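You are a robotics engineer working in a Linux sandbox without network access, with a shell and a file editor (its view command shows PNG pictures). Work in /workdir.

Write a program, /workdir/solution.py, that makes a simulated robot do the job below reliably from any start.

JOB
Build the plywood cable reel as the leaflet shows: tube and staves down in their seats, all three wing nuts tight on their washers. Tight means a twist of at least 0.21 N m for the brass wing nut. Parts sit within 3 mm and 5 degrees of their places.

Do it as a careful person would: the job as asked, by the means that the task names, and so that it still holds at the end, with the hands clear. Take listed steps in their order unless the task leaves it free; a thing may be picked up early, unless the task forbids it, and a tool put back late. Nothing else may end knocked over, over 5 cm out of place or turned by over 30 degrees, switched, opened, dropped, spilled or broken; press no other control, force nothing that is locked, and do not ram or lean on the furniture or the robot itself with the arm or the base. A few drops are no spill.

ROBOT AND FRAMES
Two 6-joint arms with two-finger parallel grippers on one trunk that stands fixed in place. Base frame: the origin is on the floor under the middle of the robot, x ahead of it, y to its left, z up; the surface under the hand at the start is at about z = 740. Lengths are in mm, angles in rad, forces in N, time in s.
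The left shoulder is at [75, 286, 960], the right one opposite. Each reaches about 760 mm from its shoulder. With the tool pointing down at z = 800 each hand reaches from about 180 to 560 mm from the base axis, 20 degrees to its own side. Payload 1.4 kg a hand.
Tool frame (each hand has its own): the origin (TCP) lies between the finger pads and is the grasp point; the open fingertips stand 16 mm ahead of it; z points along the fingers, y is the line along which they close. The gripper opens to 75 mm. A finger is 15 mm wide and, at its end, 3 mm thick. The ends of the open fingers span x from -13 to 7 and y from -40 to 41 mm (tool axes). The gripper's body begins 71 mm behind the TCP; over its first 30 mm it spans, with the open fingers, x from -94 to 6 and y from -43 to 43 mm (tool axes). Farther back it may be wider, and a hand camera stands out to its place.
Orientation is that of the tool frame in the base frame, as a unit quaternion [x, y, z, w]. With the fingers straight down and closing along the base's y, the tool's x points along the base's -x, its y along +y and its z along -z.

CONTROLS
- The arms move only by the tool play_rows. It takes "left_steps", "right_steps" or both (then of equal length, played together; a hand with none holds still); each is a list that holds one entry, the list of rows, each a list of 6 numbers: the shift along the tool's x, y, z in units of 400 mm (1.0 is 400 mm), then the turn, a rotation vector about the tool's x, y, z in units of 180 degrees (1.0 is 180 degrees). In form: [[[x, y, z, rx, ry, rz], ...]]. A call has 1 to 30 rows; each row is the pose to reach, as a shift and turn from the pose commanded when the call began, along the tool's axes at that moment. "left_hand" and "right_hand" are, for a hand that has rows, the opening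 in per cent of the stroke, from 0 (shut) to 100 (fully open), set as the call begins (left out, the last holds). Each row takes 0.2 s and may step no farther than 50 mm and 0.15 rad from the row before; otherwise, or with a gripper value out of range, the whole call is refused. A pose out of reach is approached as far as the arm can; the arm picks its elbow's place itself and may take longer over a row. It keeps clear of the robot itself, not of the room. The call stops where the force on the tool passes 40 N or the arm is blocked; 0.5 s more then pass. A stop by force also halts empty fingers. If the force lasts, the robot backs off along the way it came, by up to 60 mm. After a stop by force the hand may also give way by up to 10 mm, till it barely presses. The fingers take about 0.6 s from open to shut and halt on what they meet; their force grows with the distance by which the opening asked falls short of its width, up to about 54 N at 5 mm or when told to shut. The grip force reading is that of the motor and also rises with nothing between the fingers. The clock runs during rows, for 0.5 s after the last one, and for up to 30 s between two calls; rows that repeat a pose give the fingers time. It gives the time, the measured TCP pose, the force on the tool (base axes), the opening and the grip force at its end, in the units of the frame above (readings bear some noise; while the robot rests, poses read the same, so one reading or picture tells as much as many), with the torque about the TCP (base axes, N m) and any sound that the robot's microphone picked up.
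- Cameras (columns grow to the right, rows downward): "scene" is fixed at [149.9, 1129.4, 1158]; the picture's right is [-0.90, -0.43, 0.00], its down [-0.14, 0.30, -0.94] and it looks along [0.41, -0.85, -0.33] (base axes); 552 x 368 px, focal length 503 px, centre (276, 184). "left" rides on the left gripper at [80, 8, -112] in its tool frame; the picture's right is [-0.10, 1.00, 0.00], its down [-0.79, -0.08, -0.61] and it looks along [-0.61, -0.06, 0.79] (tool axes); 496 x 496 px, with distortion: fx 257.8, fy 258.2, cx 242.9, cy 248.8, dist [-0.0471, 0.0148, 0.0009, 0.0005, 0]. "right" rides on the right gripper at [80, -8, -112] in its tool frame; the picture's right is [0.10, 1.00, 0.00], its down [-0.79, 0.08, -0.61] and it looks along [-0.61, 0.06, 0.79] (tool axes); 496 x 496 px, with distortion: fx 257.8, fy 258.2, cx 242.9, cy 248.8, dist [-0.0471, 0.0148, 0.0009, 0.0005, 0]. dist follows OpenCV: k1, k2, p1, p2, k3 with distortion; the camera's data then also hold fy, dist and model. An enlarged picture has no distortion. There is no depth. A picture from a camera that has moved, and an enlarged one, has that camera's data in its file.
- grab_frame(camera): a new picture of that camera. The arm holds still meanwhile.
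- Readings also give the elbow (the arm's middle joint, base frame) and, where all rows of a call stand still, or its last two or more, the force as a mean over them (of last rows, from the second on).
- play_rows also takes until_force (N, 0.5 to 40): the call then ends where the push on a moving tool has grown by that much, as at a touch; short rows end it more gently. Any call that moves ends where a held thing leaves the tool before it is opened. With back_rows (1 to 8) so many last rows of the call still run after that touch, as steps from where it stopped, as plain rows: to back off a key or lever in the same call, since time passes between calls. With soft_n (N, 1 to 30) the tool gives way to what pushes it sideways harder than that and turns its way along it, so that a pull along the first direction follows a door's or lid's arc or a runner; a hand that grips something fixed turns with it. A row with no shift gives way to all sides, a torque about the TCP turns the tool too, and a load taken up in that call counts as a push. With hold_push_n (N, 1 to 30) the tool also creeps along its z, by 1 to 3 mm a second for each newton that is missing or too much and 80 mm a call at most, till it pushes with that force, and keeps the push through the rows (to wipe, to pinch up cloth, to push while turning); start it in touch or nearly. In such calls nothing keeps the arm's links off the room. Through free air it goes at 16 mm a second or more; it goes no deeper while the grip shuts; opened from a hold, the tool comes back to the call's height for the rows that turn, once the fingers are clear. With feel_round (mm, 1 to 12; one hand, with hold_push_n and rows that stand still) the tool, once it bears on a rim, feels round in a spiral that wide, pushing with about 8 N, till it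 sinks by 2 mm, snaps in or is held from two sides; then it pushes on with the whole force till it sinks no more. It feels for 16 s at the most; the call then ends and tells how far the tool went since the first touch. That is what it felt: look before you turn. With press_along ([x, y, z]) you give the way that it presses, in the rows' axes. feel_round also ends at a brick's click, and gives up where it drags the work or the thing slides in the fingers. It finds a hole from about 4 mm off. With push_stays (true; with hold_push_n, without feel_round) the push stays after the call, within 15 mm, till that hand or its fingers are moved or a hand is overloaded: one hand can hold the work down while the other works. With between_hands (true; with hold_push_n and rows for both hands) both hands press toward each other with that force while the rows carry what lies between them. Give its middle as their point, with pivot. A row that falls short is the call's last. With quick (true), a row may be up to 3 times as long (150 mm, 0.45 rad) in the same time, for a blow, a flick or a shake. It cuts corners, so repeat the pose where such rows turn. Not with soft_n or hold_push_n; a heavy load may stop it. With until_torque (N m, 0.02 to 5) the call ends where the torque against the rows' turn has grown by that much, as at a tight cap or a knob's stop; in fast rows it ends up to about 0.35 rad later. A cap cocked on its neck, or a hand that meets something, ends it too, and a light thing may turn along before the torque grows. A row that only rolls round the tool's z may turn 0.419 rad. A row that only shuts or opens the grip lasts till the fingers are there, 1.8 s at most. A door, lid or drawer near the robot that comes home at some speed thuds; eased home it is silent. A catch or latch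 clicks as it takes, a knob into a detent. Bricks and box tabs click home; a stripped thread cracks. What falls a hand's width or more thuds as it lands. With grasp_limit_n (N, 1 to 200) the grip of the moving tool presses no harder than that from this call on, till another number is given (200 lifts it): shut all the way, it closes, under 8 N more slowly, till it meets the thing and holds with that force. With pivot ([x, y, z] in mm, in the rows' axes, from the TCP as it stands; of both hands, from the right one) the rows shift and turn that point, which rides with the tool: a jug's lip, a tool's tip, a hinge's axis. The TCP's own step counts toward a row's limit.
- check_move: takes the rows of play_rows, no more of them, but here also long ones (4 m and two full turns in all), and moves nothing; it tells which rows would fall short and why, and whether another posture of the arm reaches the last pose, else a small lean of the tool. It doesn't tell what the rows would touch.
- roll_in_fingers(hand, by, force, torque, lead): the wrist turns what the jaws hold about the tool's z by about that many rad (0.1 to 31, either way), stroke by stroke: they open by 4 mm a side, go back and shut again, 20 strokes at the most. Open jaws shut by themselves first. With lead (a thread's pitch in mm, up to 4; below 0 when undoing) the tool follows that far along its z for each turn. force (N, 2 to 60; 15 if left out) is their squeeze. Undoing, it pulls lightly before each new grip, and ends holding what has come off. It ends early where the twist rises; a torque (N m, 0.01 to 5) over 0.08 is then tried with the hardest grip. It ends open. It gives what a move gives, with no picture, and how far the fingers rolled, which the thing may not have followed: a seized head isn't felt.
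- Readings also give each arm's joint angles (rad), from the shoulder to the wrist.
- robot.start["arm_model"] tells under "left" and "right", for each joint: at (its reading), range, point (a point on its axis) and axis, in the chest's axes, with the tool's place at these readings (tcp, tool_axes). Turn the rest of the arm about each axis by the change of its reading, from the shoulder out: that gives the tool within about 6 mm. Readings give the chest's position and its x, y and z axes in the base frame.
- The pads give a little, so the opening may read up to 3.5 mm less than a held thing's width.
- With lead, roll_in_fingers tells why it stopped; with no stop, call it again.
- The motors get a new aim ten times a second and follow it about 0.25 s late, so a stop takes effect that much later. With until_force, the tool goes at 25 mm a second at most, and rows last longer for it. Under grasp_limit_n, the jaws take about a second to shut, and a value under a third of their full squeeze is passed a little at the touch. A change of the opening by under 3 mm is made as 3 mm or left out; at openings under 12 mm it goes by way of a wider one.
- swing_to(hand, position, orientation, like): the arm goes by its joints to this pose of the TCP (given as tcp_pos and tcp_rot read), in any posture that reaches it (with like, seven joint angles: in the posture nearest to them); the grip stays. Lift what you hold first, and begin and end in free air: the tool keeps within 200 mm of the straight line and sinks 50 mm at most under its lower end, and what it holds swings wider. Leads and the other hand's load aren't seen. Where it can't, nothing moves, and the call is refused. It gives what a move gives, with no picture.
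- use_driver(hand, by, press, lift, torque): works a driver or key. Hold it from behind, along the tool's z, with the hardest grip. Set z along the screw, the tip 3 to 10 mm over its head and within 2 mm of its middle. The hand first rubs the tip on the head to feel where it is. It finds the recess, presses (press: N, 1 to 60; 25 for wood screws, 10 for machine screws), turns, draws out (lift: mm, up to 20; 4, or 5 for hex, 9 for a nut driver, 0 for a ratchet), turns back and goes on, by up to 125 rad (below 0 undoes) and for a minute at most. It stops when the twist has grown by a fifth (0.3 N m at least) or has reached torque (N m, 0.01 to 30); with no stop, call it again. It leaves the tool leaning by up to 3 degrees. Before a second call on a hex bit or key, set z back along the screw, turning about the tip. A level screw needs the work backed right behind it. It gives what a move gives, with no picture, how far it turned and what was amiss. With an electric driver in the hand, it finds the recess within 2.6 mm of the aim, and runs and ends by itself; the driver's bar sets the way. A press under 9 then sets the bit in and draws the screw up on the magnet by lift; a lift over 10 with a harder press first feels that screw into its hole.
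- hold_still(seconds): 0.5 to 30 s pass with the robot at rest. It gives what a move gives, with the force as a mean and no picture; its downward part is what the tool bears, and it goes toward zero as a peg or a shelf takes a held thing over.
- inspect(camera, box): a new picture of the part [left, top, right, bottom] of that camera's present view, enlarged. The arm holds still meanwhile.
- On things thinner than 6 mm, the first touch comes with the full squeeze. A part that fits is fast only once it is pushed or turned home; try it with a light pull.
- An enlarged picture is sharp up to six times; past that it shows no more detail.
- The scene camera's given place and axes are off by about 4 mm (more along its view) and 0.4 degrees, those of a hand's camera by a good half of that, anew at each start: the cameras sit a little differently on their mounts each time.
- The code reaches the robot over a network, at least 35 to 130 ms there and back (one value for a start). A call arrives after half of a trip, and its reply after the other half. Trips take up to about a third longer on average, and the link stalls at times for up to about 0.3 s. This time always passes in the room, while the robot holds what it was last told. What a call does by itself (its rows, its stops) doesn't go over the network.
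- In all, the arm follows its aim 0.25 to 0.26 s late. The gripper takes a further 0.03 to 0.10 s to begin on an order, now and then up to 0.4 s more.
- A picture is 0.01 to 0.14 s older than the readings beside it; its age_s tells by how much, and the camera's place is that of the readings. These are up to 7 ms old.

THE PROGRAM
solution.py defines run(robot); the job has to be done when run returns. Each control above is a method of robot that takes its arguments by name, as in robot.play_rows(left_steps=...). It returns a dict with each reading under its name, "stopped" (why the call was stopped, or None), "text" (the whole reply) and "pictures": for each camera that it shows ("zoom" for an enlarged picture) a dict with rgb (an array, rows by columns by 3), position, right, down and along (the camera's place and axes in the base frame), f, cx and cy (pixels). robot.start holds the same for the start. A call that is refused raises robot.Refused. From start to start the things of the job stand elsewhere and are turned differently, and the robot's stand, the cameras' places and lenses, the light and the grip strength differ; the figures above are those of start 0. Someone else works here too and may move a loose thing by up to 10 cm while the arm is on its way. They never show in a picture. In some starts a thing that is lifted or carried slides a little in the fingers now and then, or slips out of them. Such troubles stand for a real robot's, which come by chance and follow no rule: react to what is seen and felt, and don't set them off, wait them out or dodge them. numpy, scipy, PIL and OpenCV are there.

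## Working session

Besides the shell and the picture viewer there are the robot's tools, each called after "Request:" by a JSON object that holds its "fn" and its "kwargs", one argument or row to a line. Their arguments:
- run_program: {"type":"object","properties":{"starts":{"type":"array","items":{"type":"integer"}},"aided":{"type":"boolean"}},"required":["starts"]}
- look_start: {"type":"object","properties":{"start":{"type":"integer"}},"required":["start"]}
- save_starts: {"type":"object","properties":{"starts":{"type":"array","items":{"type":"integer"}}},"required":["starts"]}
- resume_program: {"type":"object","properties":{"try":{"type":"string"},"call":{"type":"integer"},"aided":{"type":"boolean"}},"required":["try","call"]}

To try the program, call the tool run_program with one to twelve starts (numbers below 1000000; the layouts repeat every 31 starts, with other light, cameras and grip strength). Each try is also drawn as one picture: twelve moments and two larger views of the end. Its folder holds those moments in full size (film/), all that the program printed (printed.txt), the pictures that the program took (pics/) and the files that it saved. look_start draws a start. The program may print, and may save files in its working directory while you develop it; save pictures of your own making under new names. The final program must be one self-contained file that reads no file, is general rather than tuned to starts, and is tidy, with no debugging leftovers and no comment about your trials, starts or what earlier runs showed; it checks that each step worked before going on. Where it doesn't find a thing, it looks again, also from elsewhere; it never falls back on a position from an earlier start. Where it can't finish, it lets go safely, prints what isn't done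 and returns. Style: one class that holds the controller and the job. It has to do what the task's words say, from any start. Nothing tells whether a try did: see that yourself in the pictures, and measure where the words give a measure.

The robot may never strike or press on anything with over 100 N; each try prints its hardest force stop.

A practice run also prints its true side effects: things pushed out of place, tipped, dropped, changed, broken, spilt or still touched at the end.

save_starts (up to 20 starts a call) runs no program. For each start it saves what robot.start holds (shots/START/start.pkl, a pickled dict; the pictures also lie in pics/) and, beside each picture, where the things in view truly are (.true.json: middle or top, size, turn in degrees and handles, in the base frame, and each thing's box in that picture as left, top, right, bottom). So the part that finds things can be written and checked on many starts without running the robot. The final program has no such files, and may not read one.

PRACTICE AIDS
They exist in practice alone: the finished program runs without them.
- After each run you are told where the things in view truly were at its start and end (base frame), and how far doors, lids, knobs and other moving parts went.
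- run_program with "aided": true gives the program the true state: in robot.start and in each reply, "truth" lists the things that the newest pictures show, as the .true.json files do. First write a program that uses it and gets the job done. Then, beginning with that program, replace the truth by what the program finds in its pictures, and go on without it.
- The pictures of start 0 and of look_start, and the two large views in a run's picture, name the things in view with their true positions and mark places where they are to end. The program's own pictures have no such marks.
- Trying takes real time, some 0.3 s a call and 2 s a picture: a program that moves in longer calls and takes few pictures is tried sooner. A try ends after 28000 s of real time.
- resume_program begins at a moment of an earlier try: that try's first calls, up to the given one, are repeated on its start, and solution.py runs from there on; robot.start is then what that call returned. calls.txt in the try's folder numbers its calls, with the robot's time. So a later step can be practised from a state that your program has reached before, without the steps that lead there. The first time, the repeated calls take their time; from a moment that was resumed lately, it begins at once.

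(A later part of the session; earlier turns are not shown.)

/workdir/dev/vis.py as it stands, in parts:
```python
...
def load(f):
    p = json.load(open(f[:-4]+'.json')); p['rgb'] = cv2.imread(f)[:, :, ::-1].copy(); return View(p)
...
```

View /workdir/v/a.png

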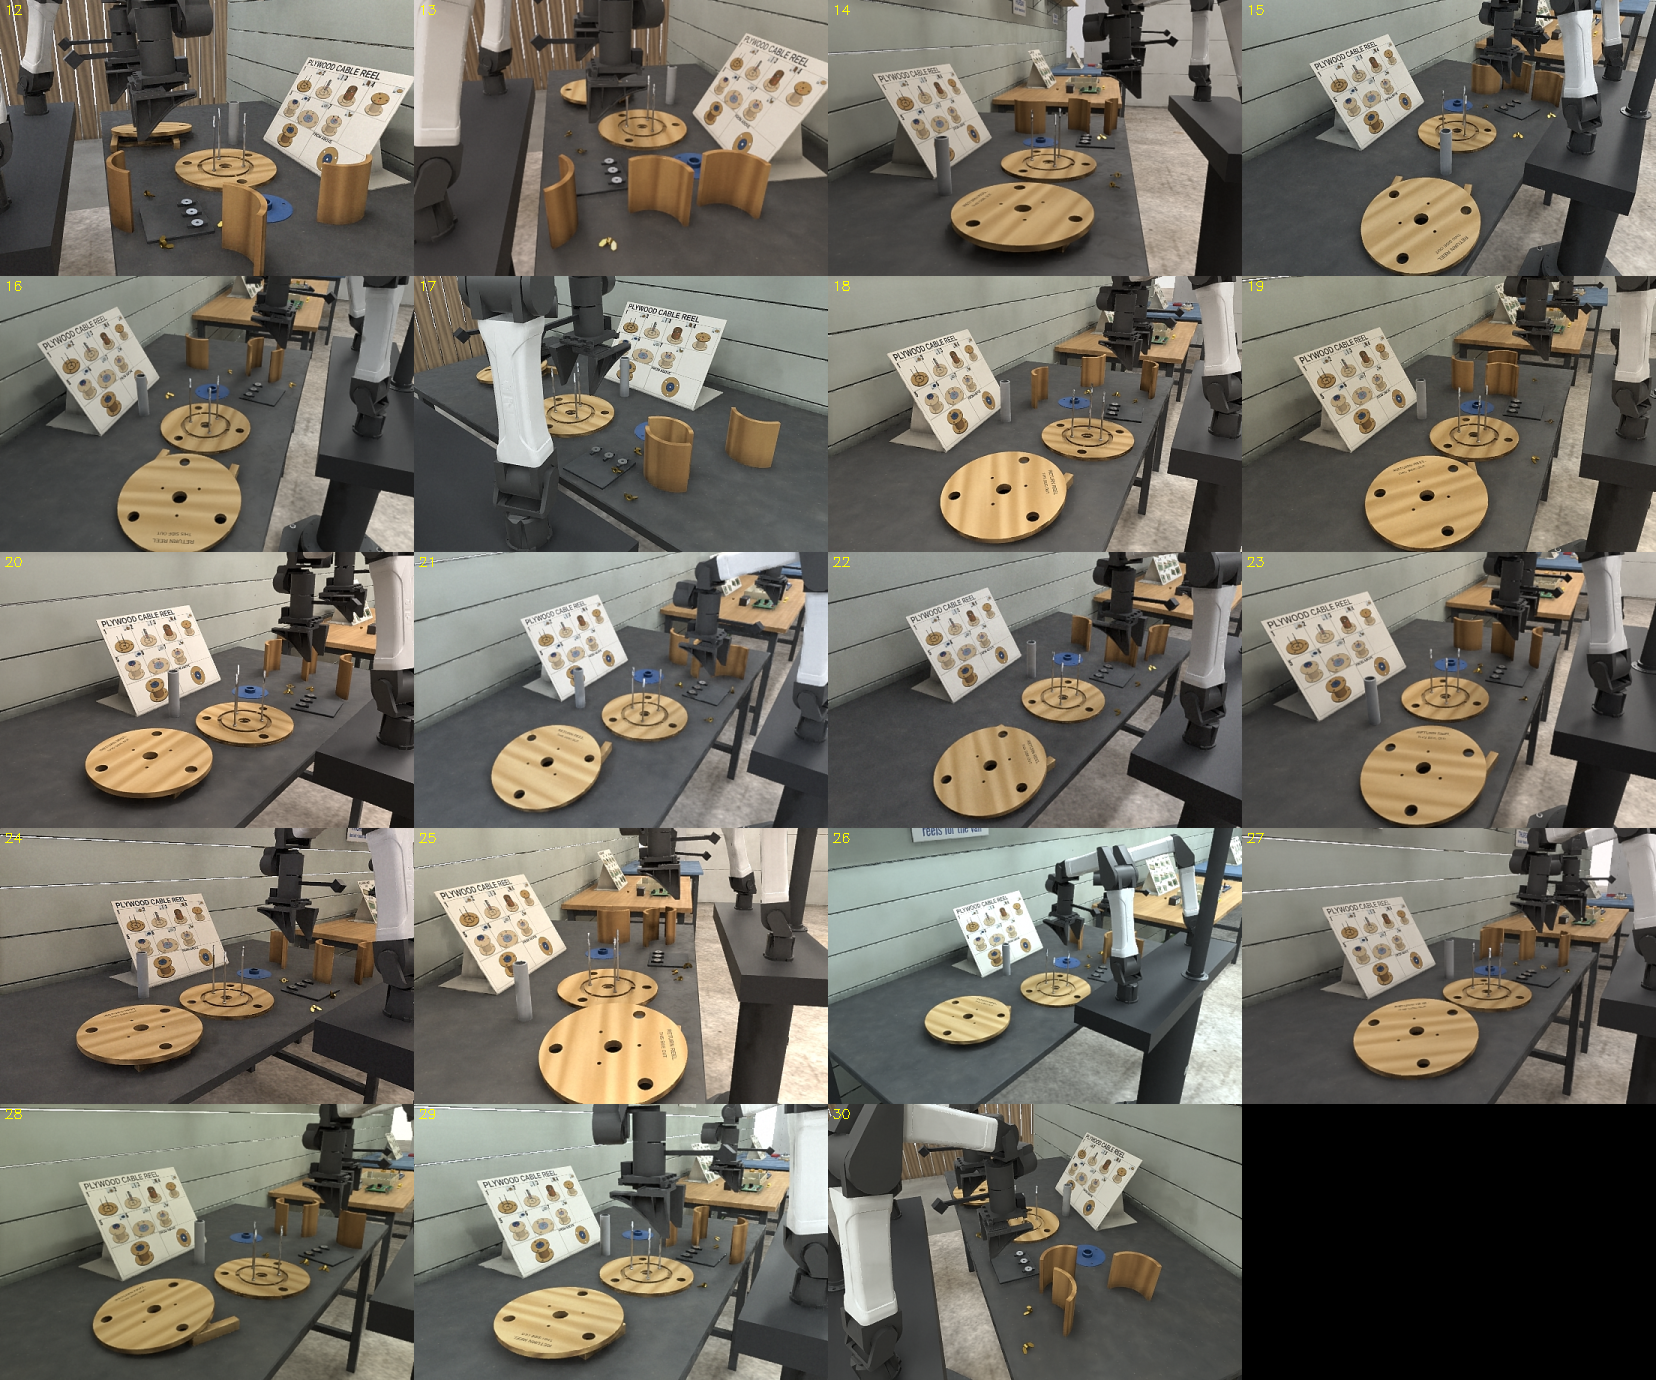

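```bash
cd /workdir; ls; ls dev runs; wc -l dev/*.py
```

```text
dev
kin0.py
pics
runs
shots
solution.py
start0
v
dev:
an1.py
an2.py
an3.py
an4.py
an5.py
an6.py
base.py
e1.py
e2.py
e3.py
g1.py
g2.py
mont.py
vis.py

runs:
003_start4
004_start4
005_start10
005_start13
005_start4
005_start5
005_start6
005_start7
006_start2
006_start20
006_start6
006_start8
007_start4
   13 dev/an1.py
   25 dev/an2.py
   39 dev/an3.py
   43 dev/an4.py
   20 dev/an5.py
   10 dev/an6.py
   94 dev/base.py
   23 dev/e1.py
   32 dev/e2.py
   27 dev/e3.py
   29 dev/g1.py
   21 dev/g2.py
   18 dev/mont.py
   66 dev/vis.py
  460 total
```

```bash
cd /workdir; cat dev/base.py; cat dev/vis.py
```

```text
import time, pickle
import numpy as np
from scipy.spatial.transform import Rotation as Rot
np.set_printoptions(precision=3, suppress=True, linewidth=200)
SIDE = {'left': 1, 'right': -1}
LO = np.array([-2.583, -1.536, 0.035, -1.536, 0.035, -2.059])
HI = np.array([3.019, 2.059, 3.054, 1.536, 3.107, 2.059])
def rv(v): return Rot.from_rotvec(v).as_matrix()
def T_(R=None, p=None):
    T = np.eye(4)
    if R is not None: T[:3, :3] = R
    if p is not None: T[:3, 3] = p
    return T
def inv(T): return T_(T[:3, :3].T, -T[:3, :3].T @ T[:3, 3])
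def chain(h, q):
    s = SIDE[h]
    P = np.array([[60, 300*s, 960], [80, 300*s, 960], [80, 300*s, 1224], [325, 300*s, 1284], [399, 300*s, 1284], [399, 300*s, 1284.]])
    A = np.array([[0, 0, -s], [0, 1, 0], [0, 1, 0], [0, 1, 0], [0, 0, s], [-s, 0, 0.]])
    d = np.asarray(q) - [0, 0, np.pi/2, 0, np.pi/2, 0]
    T = np.eye(4); PP = []; AA = []; TT = []
    for i in range(6):
        PP.append(T[:3, :3] @ P[i] + T[:3, 3]); AA.append(T[:3, :3] @ A[i])
        R = rv(A[i]*d[i]); T = T @ T_(R, P[i] - R @ P[i]); TT.append(T)
    return T @ T_(np.array([[0, 0, 1], [0, 1, 0], [-1, 0, 0.]]), [565.3, 300*s, 1240]), np.array(PP), np.array(AA), TT
def fk(h, q): return chain(h, q)[0]
def jac(h, q):
    T, P, A, _ = chain(h, q)
    return np.r_[np.cross(A, T[:3, 3]-P).T, A.T]
def ik(h, T):
    s = SIDE[h]
    x, z = T[:3, 0], T[:3, 2]
    w = T[:3, 3] - 166.3*z - 44*x - [60, 300*s, 960]
    a = np.arctan2(w[1], w[0]); Rz = rv([0, 0, -a])
    z = Rz @ z; x = Rz @ x
    psi = np.arcsin(np.clip(z[1], -1, 1)); phi = np.arctan2(-z[2], z[0])
    r = np.hypot(w[0], w[1]) - 20 - 74*np.cos(phi); hgt = w[2] + 74*np.sin(phi)
    L1, L2 = 264, np.hypot(245, 60); D = np.hypot(r, hgt)
    c = (L1*L1 + D*D - L2*L2)/(2*L1*D)
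    if abs(c) > 1: return None
    q2 = np.arctan2(r, hgt) - np.arccos(c)
    fp = np.arctan2(-(hgt - L1*np.cos(q2)), r - L1*np.sin(q2)) + np.arctan2(60, 245)
    xl = (rv([0, phi, 0]) @ rv([0, 0, psi])).T @ x
    roll = np.arctan2(xl[1], -xl[2])
    return np.array([-s*a, q2, fp - q2 + np.pi/2, phi - fp, np.pi/2 + s*psi, -s*roll])
def ok(q, m=0.02): return q is not None and np.all(q > LO+m) and np.all(q < HI-m)
def tool(p, yaw=0, tilt=0, roll=0):
    """tool pointing down, leaning outward by tilt in the direction yaw, rolled about its z"""
    return T_(rv([0, 0, yaw]) @ rv([0, np.pi - tilt, 0]) @ rv([0, 0, roll]), p)
def rd(r, h):
    return T_(Rot.from_quat(r[h+'_tcp_rot']).as_matrix(), r[h+'_tcp_pos'])
def rq(r, h): return np.delete(np.array(r[h+'_joint angles']), 2)
def row(A, B):
    D = inv(A) @ B
    return list(D[:3, 3]/400) + list(Rot.from_matrix(D[:3, :3]).as_rotvec()/np.pi)
class Dev:
    def __init__(s, robot):
        s.robot = robot; s.r = robot.start; s.log = []; s.n = 0
        s.cmd = {h: rd(s.r, h) for h in SIDE}
    def call(s, name, **k):
        t = time.time(); r = getattr(s.robot, name)(**k); s.n += 1
        if 'left_tcp_pos' in r: s.r = r
        e = {a: b for a, b in r.items() if a != 'pictures'}
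        s.log.append(dict(n=s.n, name=name, args=k, r=e, last={a: b for a, b in s.r.items() if a not in ('pictures', 'truth')}, cmd={h: s.cmd[h].copy() for h in SIDE}, dt=time.time()-t))
        if r.get('stopped'): print(s.n, name, 'STOPPED', r['stopped'])
        return r
    def save(s): pickle.dump(s.log, open('log.pkl', 'wb'))
    def goq(s, tg, n=None, hold=0, **k):
        """joint-space move of one or both hands to commanded joints"""
        q0 = {h: ik(h, s.cmd[h]) for h in tg}
        if n is None:
            n = 1
            while True:
                good = True
                for h in tg:
                    Ts = [fk(h, q0[h] + (tg[h]-q0[h])*i/n) for i in range(n+1)]
                    for a, b in zip(Ts, Ts[1:]):
                        d = np.array(row(a, b))
                        if np.linalg.norm(d[:3])*400 > 45 or np.linalg.norm(d[3:])*np.pi > 0.14: good = False
                if good: break
                n += 1
        if n+hold > 30:
            s.goq({h: (q0[h]+tg[h])/2 for h in tg}); return s.goq(tg, hold=hold, **k)
        st = {h+'_steps': [[row(s.cmd[h], fk(h, q0[h] + (tg[h]-q0[h])*min(1, (i+1)/n))) for i in range(n+hold)]] for h in tg}
        for h in tg: s.cmd[h] = fk(h, tg[h])
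        return s.call('play_rows', **st, **k)
    def go(s, hold=0, left=None, right=None, **k):
        tg = {h: ik(h, T) for h, T in (('left', left), ('right', right)) if T is not None}
        for h in list(tg):
            if not ok(tg[h]): print('unreachable', h, tg[h]); del tg[h]
        if tg: return s.goq(tg, hold=hold, **k)
    def truth(s, name):
        return [t for t in s.robot.start['truth'] if t['name'].startswith(name)]
def aim(h, p):
    return np.arctan2(p[1]-300*SIDE[h], p[0]-60)
import cv2, json, glob, os
from base import *
class View:
    def __init__(s, p):
        s.rgb = p['rgb']; s.f = p['f']; s.c = np.array([p['cx'], p['cy']])
        s.fy = p.get('fy', s.f); s.dist = np.array(p['dist']) if 'dist' in p else None
        R = np.array([p['right'], p['down'], p['along']]).T
        s.T = T_(Rot.from_matrix(R).as_matrix(), p['position'])
        if s.dist is not None:
            K = np.array([[s.f, 0, s.c[0]], [0, s.fy, s.c[1]], [0, 0, 1]])
            s.rgb = cv2.undistort(s.rgb, K, s.dist, None, np.array([[s.f, 0, s.c[0]], [0, s.f, s.c[1]], [0, 0, 1]]))
        s.im = cv2.GaussianBlur(s.rgb.astype(np.float32), (0, 0), 0.7)
    def px(s, Pc): return Pc[..., :2]/Pc[..., 2:]*s.f + s.c
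    def ray(s, uv):
        uv = np.asarray(uv, float); return np.concatenate([(uv-s.c)/s.f, np.ones(uv.shape[:-1]+(1,))], -1)
def load(f):
    p = json.load(open(f[:-4]+'.json')); p['rgb'] = cv2.imread(f)[:, :, ::-1].copy(); return View(p)
def ap(T, P): return P @ T[:3, :3].T + T[:3, 3]
def circle(c, r, n=48, a0=0, a1=2*np.pi):
    a = a0 + (np.arange(n)+.5)/n*(a1-a0); e = np.c_[np.cos(a), np.sin(a), 0*a]
    return np.array(c, float) + r*e, e
def twist(x): return T_(rv(x[3:]), x[:3])
def find_edges(v, Pc, Nc, Tc, rng, pol=1):
    """Pc points, Nc direction toward the dark side, Tc tangent (camera frame)"""
    u = v.px(Pc); t = v.px(Pc+Tc*.01)-u; n = np.c_[t[:, 1], -t[:, 0]]; n /= np.linalg.norm(n, axis=1)[:, None]+1e-12
    n *= np.sign(((v.px(Pc+Nc*.01)-u)*n).sum(1))[:, None]
    k = np.arange(-rng-1, rng+1.01, .5); S = (u[:, None]+k[None, :, None]*n[:, None]).astype(np.float32)
    I = cv2.remap(v.im, S[..., 0], S[..., 1], cv2.INTER_LINEAR, borderMode=cv2.BORDER_REPLICATE)[..., 0]
    G = (I[:, :-2]-I[:, 2:])*pol; k = k[1:-1]
    W = G*np.exp(-.5*(k/rng)**2); W[:, [0, -1]] = 0
    j = np.clip(W.argmax(1), 1, len(k)-2); i = np.arange(len(u))
    a, b, c = G[i, j-1], G[i, j], G[i, j+1]
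    off = k[j] + .5*np.clip(.5*(a-c)/np.minimum(a-2*b+c, -1e-6), -1, 1)
    H, Wd = v.im.shape[:2]
    good = (b > 4) & (b >= a) & (b >= c) & (u[:, 0] > 3) & (u[:, 1] > 3) & (u[:, 0] < Wd-4) & (u[:, 1] < H-4) & (Pc[:, 2] > 20)
    return u+off[:, None]*n, n, good, b
def wood(rgb):
    f = cv2.GaussianBlur(rgb.astype(np.float32), (0, 0), 1) + 6
    r, g, b = f[..., 0], f[..., 1], f[..., 2]
    return ((r-b)/r > .22) & (r > g*1.04) & (r > 50)
def flange_edges(bottom=True):
    out = []
    P, e = circle([0, 0, 0], 134, 120); out.append((P, e, e))
    for k in range(3):
        a = k*2*np.pi/3; P, e = circle([105*np.cos(a), 105*np.sin(a), 0], 12.9, 20); out.append((P, -e, e))
    for r, sg, n in ((74.7, -1, 48), (62.7, 1, 48), (16.8, -1, 20)):
        P, e = circle([0, 0, 0], r, n); out.append((P, sg*e, e))
    P, N, E = [np.vstack(x) for x in zip(*out)]
    return P, N, np.cross(E, [0, 0, 1])
def refine(v, T, M, rngs):
    P, N, Tt = M
    for rng in rngs:
        u, n, good, b = find_edges(v, ap(T, P), N@T[:3, :3].T, Tt@T[:3, :3].T, rng)
        for it in range(4):
            Pc = ap(T, P); r = ((u-v.px(Pc))*n).sum(1)
            g = np.c_[n/Pc[:, 2:], -(n*Pc[:, :2]).sum(1)/Pc[:, 2]**2]*v.f @ T[:3, :3]
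            J = np.c_[g, np.cross(P, g)]
            w = good/(1+(r/max(.4, rng/4))**2)
            H = J.T@(J*w[:, None]); x = np.linalg.solve(H+np.diag([1e-3]*3+[1]*3), J.T@(w*r)); T = T@twist(x)
    return T, (good & (abs(r) < 1)).mean(), H, r[good]
def pics_of(run):
    L = pickle.load(open(f'{run}/log.pkl', 'rb'))
    fs = sorted([f for f in glob.glob(f'{run}/pics/*.png') if not os.path.basename(f).startswith('000')], key=lambda f: int(os.path.basename(f).split('_')[0]))
    es = [e for e in L if e['name'] in ('inspect', 'grab_frame')]
    assert len(fs) == len(es), (len(fs), len(es))
    return L, list(zip(es, fs))
```

View /workdir/start0/pics/000_scene.png

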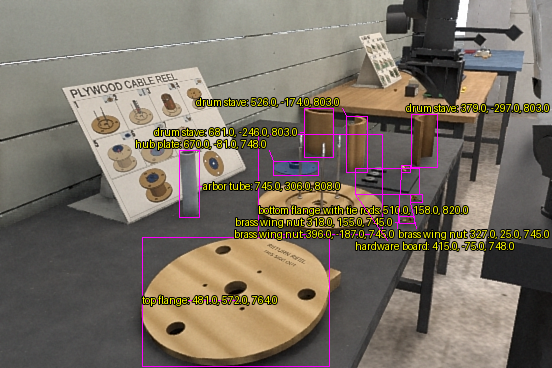

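```bash
cd /workdir; cat dev/an3.py dev/an4.py dev/mont.py dev/e3.py; ls runs/005_start4/pics | head -50; ls runs/007_start4/pics
```

```text
import sys; sys.path.insert(0,'/workdir/dev')
from vis import *
from scipy.optimize import least_squares
np.set_printoptions(precision=2,suppress=True,linewidth=220)
D=pickle.load(open('v/cal.pkl','rb'))
def grav(h,q):
    T,P,A,TT=chain(h,q); s=SIDE[h]
    com=[(0,[60,300*s,950],.15),(1,[80,300*s,1092],1.3),(2,[205,300*s,1277],1.0),(3,[380,300*s,1300],.45),(4,[400,300*s,1284],.4),(5,[470,300*s,1280],.6)]
    tau=np.zeros(6)
    for i,c,m in com:
        c=ap(TT[i],np.array(c,float))
        for j in range(i+1): tau[j]+=np.cross(c-P[j],[0,0,-9.81*m])@A[j]/1000
    return tau
def fit(obs,h,terms,show=True):
    X0=inv(fk(h,ik(h,obs[0]['Tr'])))@obs[0]['Cr']
    X0=T_(Rot.from_matrix(np.array([(inv(o['Tr'])@o['Cr'])[:3,:3] for o in obs])).mean().as_matrix(),np.mean([(inv(o['Tr'])@o['Cr'])[:3,3] for o in obs],0))
    for o in obs:
        o['qq']=ik(h,o['Cr']@inv(X0)); o['tau']=grav(h,o['qq'])
        C=np.linalg.inv(o['H'])*4+np.diag([.2**2]*3+[.0007**2]*3); o['Lw']=np.linalg.cholesky(np.linalg.inv(C)).T
    sig={'off':[.03]*6,'cam':[2,2,2,.004,.004,.004],'W':[.5,.5,.3,1e-4,1e-4,.006],'flex':[.01]*6,'gain':[.02]*6,'back':[.005]*6,'gback':[.005]*6,'base':[2,2,2,.005,.005,.005],'tool':[3,3,3,.03,.03,.03]}
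    S=np.concatenate([sig[t] for t in terms])
    def res(x,raw=False):
        p={t:(x*S)[6*i:6*i+6] for i,t in enumerate(terms)}; z=np.zeros(6); g=lambda k:p.get(k,z); R=[]
        for o in obs:
            q=o['qq']+g('off')+g('flex')*o['tau']+g('gain')*(o['qq']-[0,0,1.8,1,1.57,0])+g('back')*np.tanh((o['qc']-o['q'])/.003)+g('gback')*np.tanh(o['tau']/.05)
            B=T_(p=[60,300*SIDE[h],900])
            C=B@twist(g('base'))@inv(B)@fk(h,q)@twist(g('tool'))@X0@twist(g('cam'))
            E=inv(o['T'])@inv(C)@o['W']@twist(g('W')); e=np.r_[E[:3,3],Rot.from_matrix(E[:3,:3]).as_rotvec()]
            R.append(e*[1,1,1,57.3,57.3,57.3] if raw else o['Lw']@e)
        return np.array(R) if raw else np.r_[np.concatenate(R),x]
    s=least_squares(res,np.zeros(len(S)),loss='soft_l1',f_scale=2,max_nfev=15)
    print(h,'+'.join(terms),'cost %.0f'%s.cost,'rms',np.sqrt((res(s.x,True)**2).mean(0)))
    if show:
        for i,t in enumerate(terms): print('     ',t,(s.x*S)[6*i:6*i+6]*([1,1,1,1e3,1e3,1e3] if t in('cam','W','base','tool') else 1e3))
if __name__=='__main__':
  for s in (2,8):
    for h in SIDE:
        obs=[o for o in D[s] if o['h']==h and o['qual']>.7]
        fit(obs,h,['off','cam','W'],False); fit(obs,h,['off','cam','W','flex'],False); fit(obs,h,['off','cam','W','flex','back','gback'],False);fit(obs,h,['off','cam','W','flex','gain','back','gback','base'])
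import sys; sys.path.insert(0,'/workdir/dev')
from an3 import *
def screws(h,q,C):
    T,P,A,_=chain(h,q); Ci=inv(C)
    return T,P,A
def adj(T):
    R=T[:3,:3];p=T[:3,3];K=np.cross(np.eye(3),p)
    return np.block([[R,K@R],[np.zeros((3,3)),R]])
SIG={'off':[.03,.03,.03,.04,.04,.06],'cam':[1.5,1.5,1.5,.003,.003,.003],'W':[.4,.4,.2,1e-4,1e-4,.005],'flex':[.004]*6,'gain':[.01]*6,'back':[.002]*6,'gback':[.003]*6,'base':[6,6,6,.012,.015,.005],
 'l1':[1,1,1,.003,.003,.003],'l2':[1,1,1,.003,.003,.003],'l3':[1,1,1,.003,.003,.003],'l4':[1,1,1,.003,.003,.003],'l5':[1,1,1,.003,.003,.003],'sin':[.005]*6,'cos':[.005]*6,'tool':[2,2,2,.02,.02,.02]}
def fit(obs,h,terms,show=False):
    X0=T_(Rot.from_matrix(np.array([(inv(o['Tr'])@o['Cr'])[:3,:3] for o in obs])).mean().as_matrix(),np.mean([(inv(o['Tr'])@o['Cr'])[:3,3] for o in obs],0))
    for o in obs:
        o['qq']=ik(h,o['Cr']@inv(X0)); o['tau']=grav(h,o['qq'])
        C=np.linalg.inv(o['H'])*3+np.diag([.15**2]*3+[.0005**2]*3); o['Lw']=np.linalg.cholesky(np.linalg.inv(C)).T
    S=np.concatenate([SIG[t] for t in terms]); x=np.zeros(len(S)); z=np.zeros(6); w=np.ones(len(obs))
    for it in range(8):
        p={t:(x*S)[6*i:6*i+6] for i,t in enumerate(terms)}; g=lambda k:p.get(k,z); Js=[];Es=[]
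        for o in obs:
            F={'off':np.ones(6),'flex':o['tau'],'gain':o['qq']-[0,0,1.8,1,1.57,0],'back':np.tanh((o['qc']-o['q'])/.003),'gback':np.tanh(o['tau']/.05),'sin':np.sin(2*o['qq']),'cos':np.cos(2*o['qq'])}
            q=o['qq']+sum(g(k)*f for k,f in F.items()); B=T_(p=[60,300*SIDE[h],960]); BB=B@twist(g('base'))@inv(B)
            T,P,A,TT=chain(h,q); Lk=np.eye(4); fr={}
            for i in range(5):
                fr[f'l{i+1}']=T_(TT[i][:3,:3],P[i+1]); Lk=Lk@fr[f'l{i+1}']@twist(g(f'l{i+1}'))@inv(fr[f'l{i+1}'])
            C=BB@Lk@T@twist(g('tool'))@X0@twist(g('cam')); W=o['W']@twist(g('W'))
            E=inv(W)@C@o['T']; e=np.r_[E[:3,3],Rot.from_matrix(E[:3,:3]).as_rotvec()]
            Aw=adj(inv(W)); Sc=Aw@np.r_[np.cross(P,A).T,A.T]
            blk={k:Sc*f for k,f in F.items()}; blk.update(base=Aw@adj(B),cam=Aw@adj(C),W=-np.eye(6),tool=Aw@adj(T)); blk.update({k:Aw@adj(f) for k,f in fr.items()})
            Js.append(np.hstack([blk[t] for t in terms])*S); Es.append(e)
        Jw=[o['Lw']@J for o,J in zip(obs,Js)]; Ew=[o['Lw']@e for o,e in zip(obs,Es)]
        if it>2: w=np.array([1/(1+(e@e)/30) for e in Ew])
        H=np.eye(len(x))+sum(a*J.T@J for a,J in zip(w,Jw)); x=x-np.linalg.solve(H,x+sum(a*J.T@e for a,J,e in zip(w,Jw,Ew)))
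    Hi=np.linalg.inv(H); loo=np.array([np.linalg.solve(o['Lw'],np.linalg.solve(np.eye(6)-a*J@Hi@J.T,e)) for o,a,J,e in zip(obs,w,Jw,Ew)])
    ev=(x@x+sum(30*np.log1p(e@e/30) for e in Ew)+np.linalg.slogdet(H)[1])/2
    if show: print(h,' '.join(t+str(((x*S)[6*i:6*i+6]*([1,1,1,1e3,1e3,1e3] if t in('cam','W','base','tool') or t[0]=='l' else 1e3)).round(1)) for i,t in enumerate(terms) if t in show))
    return ev,np.median(np.linalg.norm(loo[:,:3],axis=1)),np.median(np.linalg.norm(loo[:,3:],axis=1))*57.3
np.set_printoptions(precision=1)
b=['off','cam','W']; LL=['l1','l2','l3','l4','l5']
sets=[b,b+['base'],b+['base','back'],b+['base','back','flex'],b+['base','back','flex','gain'],b+['base','back','flex','gback'],b+['base','back','flex']+LL,b+['base','back','flex','gain']+LL,b+['base','back','flex','gain','sin','cos'],b+['base','back','flex','gain','tool'],b+['base','back','flex','gain','gback','sin','cos']+LL]
data=[([o for o in D[s] if o['h']==h and o['qual']>.7],h) for s in D for h in SIDE]
for t in sets:
    r=np.array([fit(o,h,t) for o,h in data]); print('+'.join(t[3:]),'ev %.0f'%r[:,0].sum(),'loo mm',r[:,1],'deg %.2f'%r[:,2].mean())
for o,h in data: fit(o,h,sets[4],['off','base','back','flex','gain'])
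import sys,cv2,numpy as np,os
def mont(ims,cols=3,out='/workdir/v/a.png',size=None,labels=None):
    L=[]
    for i,im in enumerate(ims):
        lab=labels[i] if labels else None
        if isinstance(im,str):
            lab=lab or (im.split('/')[-3][-7:]+' '+os.path.basename(im)[:-4] if im.count('/')>1 else im); im=cv2.imread(im)
        else: im=np.ascontiguousarray(im[:,:,::-1]) if im.ndim==3 else cv2.cvtColor(im,cv2.COLOR_GRAY2BGR)
        if size: im=cv2.resize(im,None,fx=size/im.shape[1],fy=size/im.shape[1],interpolation=cv2.INTER_AREA if size<im.shape[1] else cv2.INTER_CUBIC)
        if lab: cv2.putText(im,str(lab),(4,14),0,0.45,(0,255,255),1)
        L.append(im)
    H=max(i.shape[0] for i in L);W=max(i.shape[1] for i in L)
    cols=min(cols,len(L));rows=-(-len(L)//cols)
    g=np.zeros((rows*H,cols*W,3),np.uint8)
    for i,im in enumerate(L): g[i//cols*H:i//cols*H+im.shape[0],i%cols*W:i%cols*W+im.shape[1]]=im
    cv2.imwrite(out,g)
if __name__=='__main__':
    mont(sys.argv[3:],int(sys.argv[1]),size=int(sys.argv[2]) or None)
def run(robot):
    d = Dev(robot); X = {}
    for h in SIDE:
        p = robot.start['pictures'][h]
        X[h] = inv(rd(robot.start, h)) @ T_(np.array([p['right'], p['down'], p['along']]).T, p['position'])
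    sc = robot.start['pictures']['scene']; S = T_(np.array([sc['right'], sc['down'], sc['along']]).T, sc['position'])
    def zoom(cam, p, r):
        C, f, c = (S, sc['f'], [276, 184]) if cam == 'scene' else (rd(d.r, cam) @ X[cam], 258, [243, 249])
        pc = (inv(C) @ np.r_[p, 1])[:3]; u = pc[:2]/pc[2]*f + c; r = r/pc[2]*f
        d.call('inspect', camera=cam, box=[int(x) for x in np.clip([u[0]-r, u[1]-r, u[0]+r, u[1]+r], 0, [552, 368, 552, 368] if cam == 'scene' else 496)])
    P = np.array([440, -60, 830.])
    a = np.arctan2(P[1]-S[1, 3], P[0]-S[0, 3]) - np.pi/2
    d.go(left=tool([300, 300, 990]), right=tool(P+[0, 0, 100], a))
    d.go(right=tool(P, a), hold=1)
    zoom('scene', P+[0, 0, 110], 130); zoom('scene', P+[0, 0, 25], 50)
    d.go(right=tool(P+[0, 0, 100], a)); d.go(right=tool(P+[0, 0, 100], a+np.pi/2)); d.go(right=tool(P, a+np.pi/2), hold=1)
    zoom('scene', P+[0, 0, 110], 130); zoom('scene', P+[0, 0, 25], 50)
    d.go(right=tool(P, a+np.pi/2), hold=3, right_hand=0)
    zoom('scene', P+[0, 0, 25], 50)
    d.go(right=tool([300, -200, 980]), right_hand=100)
    n = np.array([324, 83, 745.])
    for yaw in (-106, -16, 50):
        T = tool(n+[0, 0, 200], np.radians(yaw)); d.go(left=T)
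        T = tool(n+[0, 0, 40], np.radians(yaw)); T[:3, 3] += T[:3, 0]*-35; d.go(left=T, hold=1)
        zoom('left', n, 30)
    d.go(left=tool([300, 300, 990]))
    d.save()
000_left.json
000_left.png
000_right.json
000_right.png
000_scene.json
000_scene.png
002_left.json
002_left.png
003_right.json
003_right.png
004_zoom.json
004_zoom.png
005_zoom.json
005_zoom.png
024_left.json
024_left.png
025_right.json
025_right.png
027_zoom.json
027_zoom.png
000_left.json
000_left.png
000_right.json
000_right.png
000_scene.json
000_scene.png
003_zoom.json
003_zoom.png
004_zoom.json
004_zoom.png
007_zoom.json
007_zoom.png
008_zoom.json
008_zoom.png
010_zoom.json
010_zoom.png
015_zoom.json
015_zoom.png
019_zoom.json
019_zoom.png
022_zoom.json
022_zoom.png
```

```bash
cd /workdir; cat shots/4/pics/*scene.true.json | python3 -c "
import json,sys
d=json.load(sys.stdin)
for t in (d if isinstance(d,list) else d.get('things',d)): print(t)
"; ls shots/4/pics
```

```text
{'name': 'bottom flange with tie rods', 'centre': [521.0, 208.0, 820.0], 'size': [268.0, 268.0, 159.0], 'yaw': -92.0, 'tilt': 0, 'foot_top_z': [740.0, 899.0], 'box': [201, 124, 325, 224]}
{'name': 'arbor tube', 'centre': [722.0, 321.0, 808.0], 'size': [32.0, 32.0, 136.0], 'yaw': 149.0, 'tilt': 0, 'foot_top_z': [740.0, 876.0], 'box': [320, 114, 335, 171]}
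{'name': 'drum stave', 'centre': [353.0, -242.0, 803.0], 'size': [40.0, 125.0, 126.0], 'yaw': -174.0, 'tilt': 0, 'foot_top_z': [740.0, 866.0], 'box': [221, 237, 272, 368]}
{'name': 'drum stave', 'centre': [465.0, -264.0, 803.0], 'size': [40.0, 125.0, 126.0], 'yaw': 21.0, 'tilt': 0, 'foot_top_z': [740.0, 866.0], 'box': [287, 240, 360, 366]}
{'name': 'drum stave', 'centre': [656.0, -222.0, 803.0], 'size': [40.0, 125.0, 126.0], 'yaw': -33.0, 'tilt': 0, 'foot_top_z': [740.0, 866.0], 'box': [416, 201, 454, 315]}
{'name': 'top flange', 'centre': [556.0, 589.0, 768.0], 'size': [268.0, 268.0, 18.0], 'yaw': 37.0, 'tilt': 0, 'foot_top_z': [759.0, 777.0], 'box': [187, 122, 283, 148]}
{'name': 'hub plate', 'centre': [613.0, -52.0, 748.0], 'size': [122.0, 124.0, 16.0], 'yaw': -97.0, 'tilt': 0, 'foot_top_z': [740.0, 756.0], 'box': [319, 228, 389, 263]}
{'name': 'wide washer', 'centre': [482.0, 28.0, 757.0], 'size': [23.0, 22.0, 2.0], 'yaw': -86.0, 'tilt': 0, 'foot_top_z': [756.0, 758.0], 'box': [265, 225, 277, 231]}
{'name': 'wide washer', 'centre': [485.0, -16.0, 757.0], 'size': [23.0, 22.0, 2.0], 'yaw': -86.0, 'tilt': 0, 'foot_top_z': [756.0, 758.0], 'box': [274, 235, 287, 242]}
{'name': 'brass wing nut', 'centre': [324.0, 83.0, 745.0], 'size': [33.0, 14.0, 18.0], 'yaw': -106.0, 'tilt': 113, 'foot_top_z': [735.0, 755.0], 'box': [176, 228, 188, 239]}
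{'name': 'brass wing nut', 'centre': [566.0, -199.0, 745.0], 'size': [33.0, 14.0, 18.0], 'yaw': -100.0, 'tilt': 113, 'foot_top_z': [735.0, 755.0], 'box': [361, 286, 377, 301]}
{'name': 'brass wing nut', 'centre': [337.0, -20.0, 745.0], 'size': [33.0, 14.0, 18.0], 'yaw': -125.0, 'tilt': 113, 'foot_top_z': [735.0, 755.0], 'box': [191, 254, 206, 265]}
{'name': 'hardware board', 'centre': [450.0, -19.0, 748.0], 'size': [130.0, 130.0, 16.0], 'yaw': -86.0, 'tilt': 0, 'foot_top_z': [740.0, 756.0], 'box': [216, 225, 295, 274]}
000_left.json
000_left.png
000_left.true.json
000_right.json
000_right.png
000_right.true.json
000_scene.json
000_scene.png
000_scene.true.json
```

```bash
cd /workdir; python3 dev/mont.py 3 496 runs/005_start4/pics/{002_left,003_right,004_zoom,005_zoom,024_left,025_right}.png
```

```text
(no output)
```

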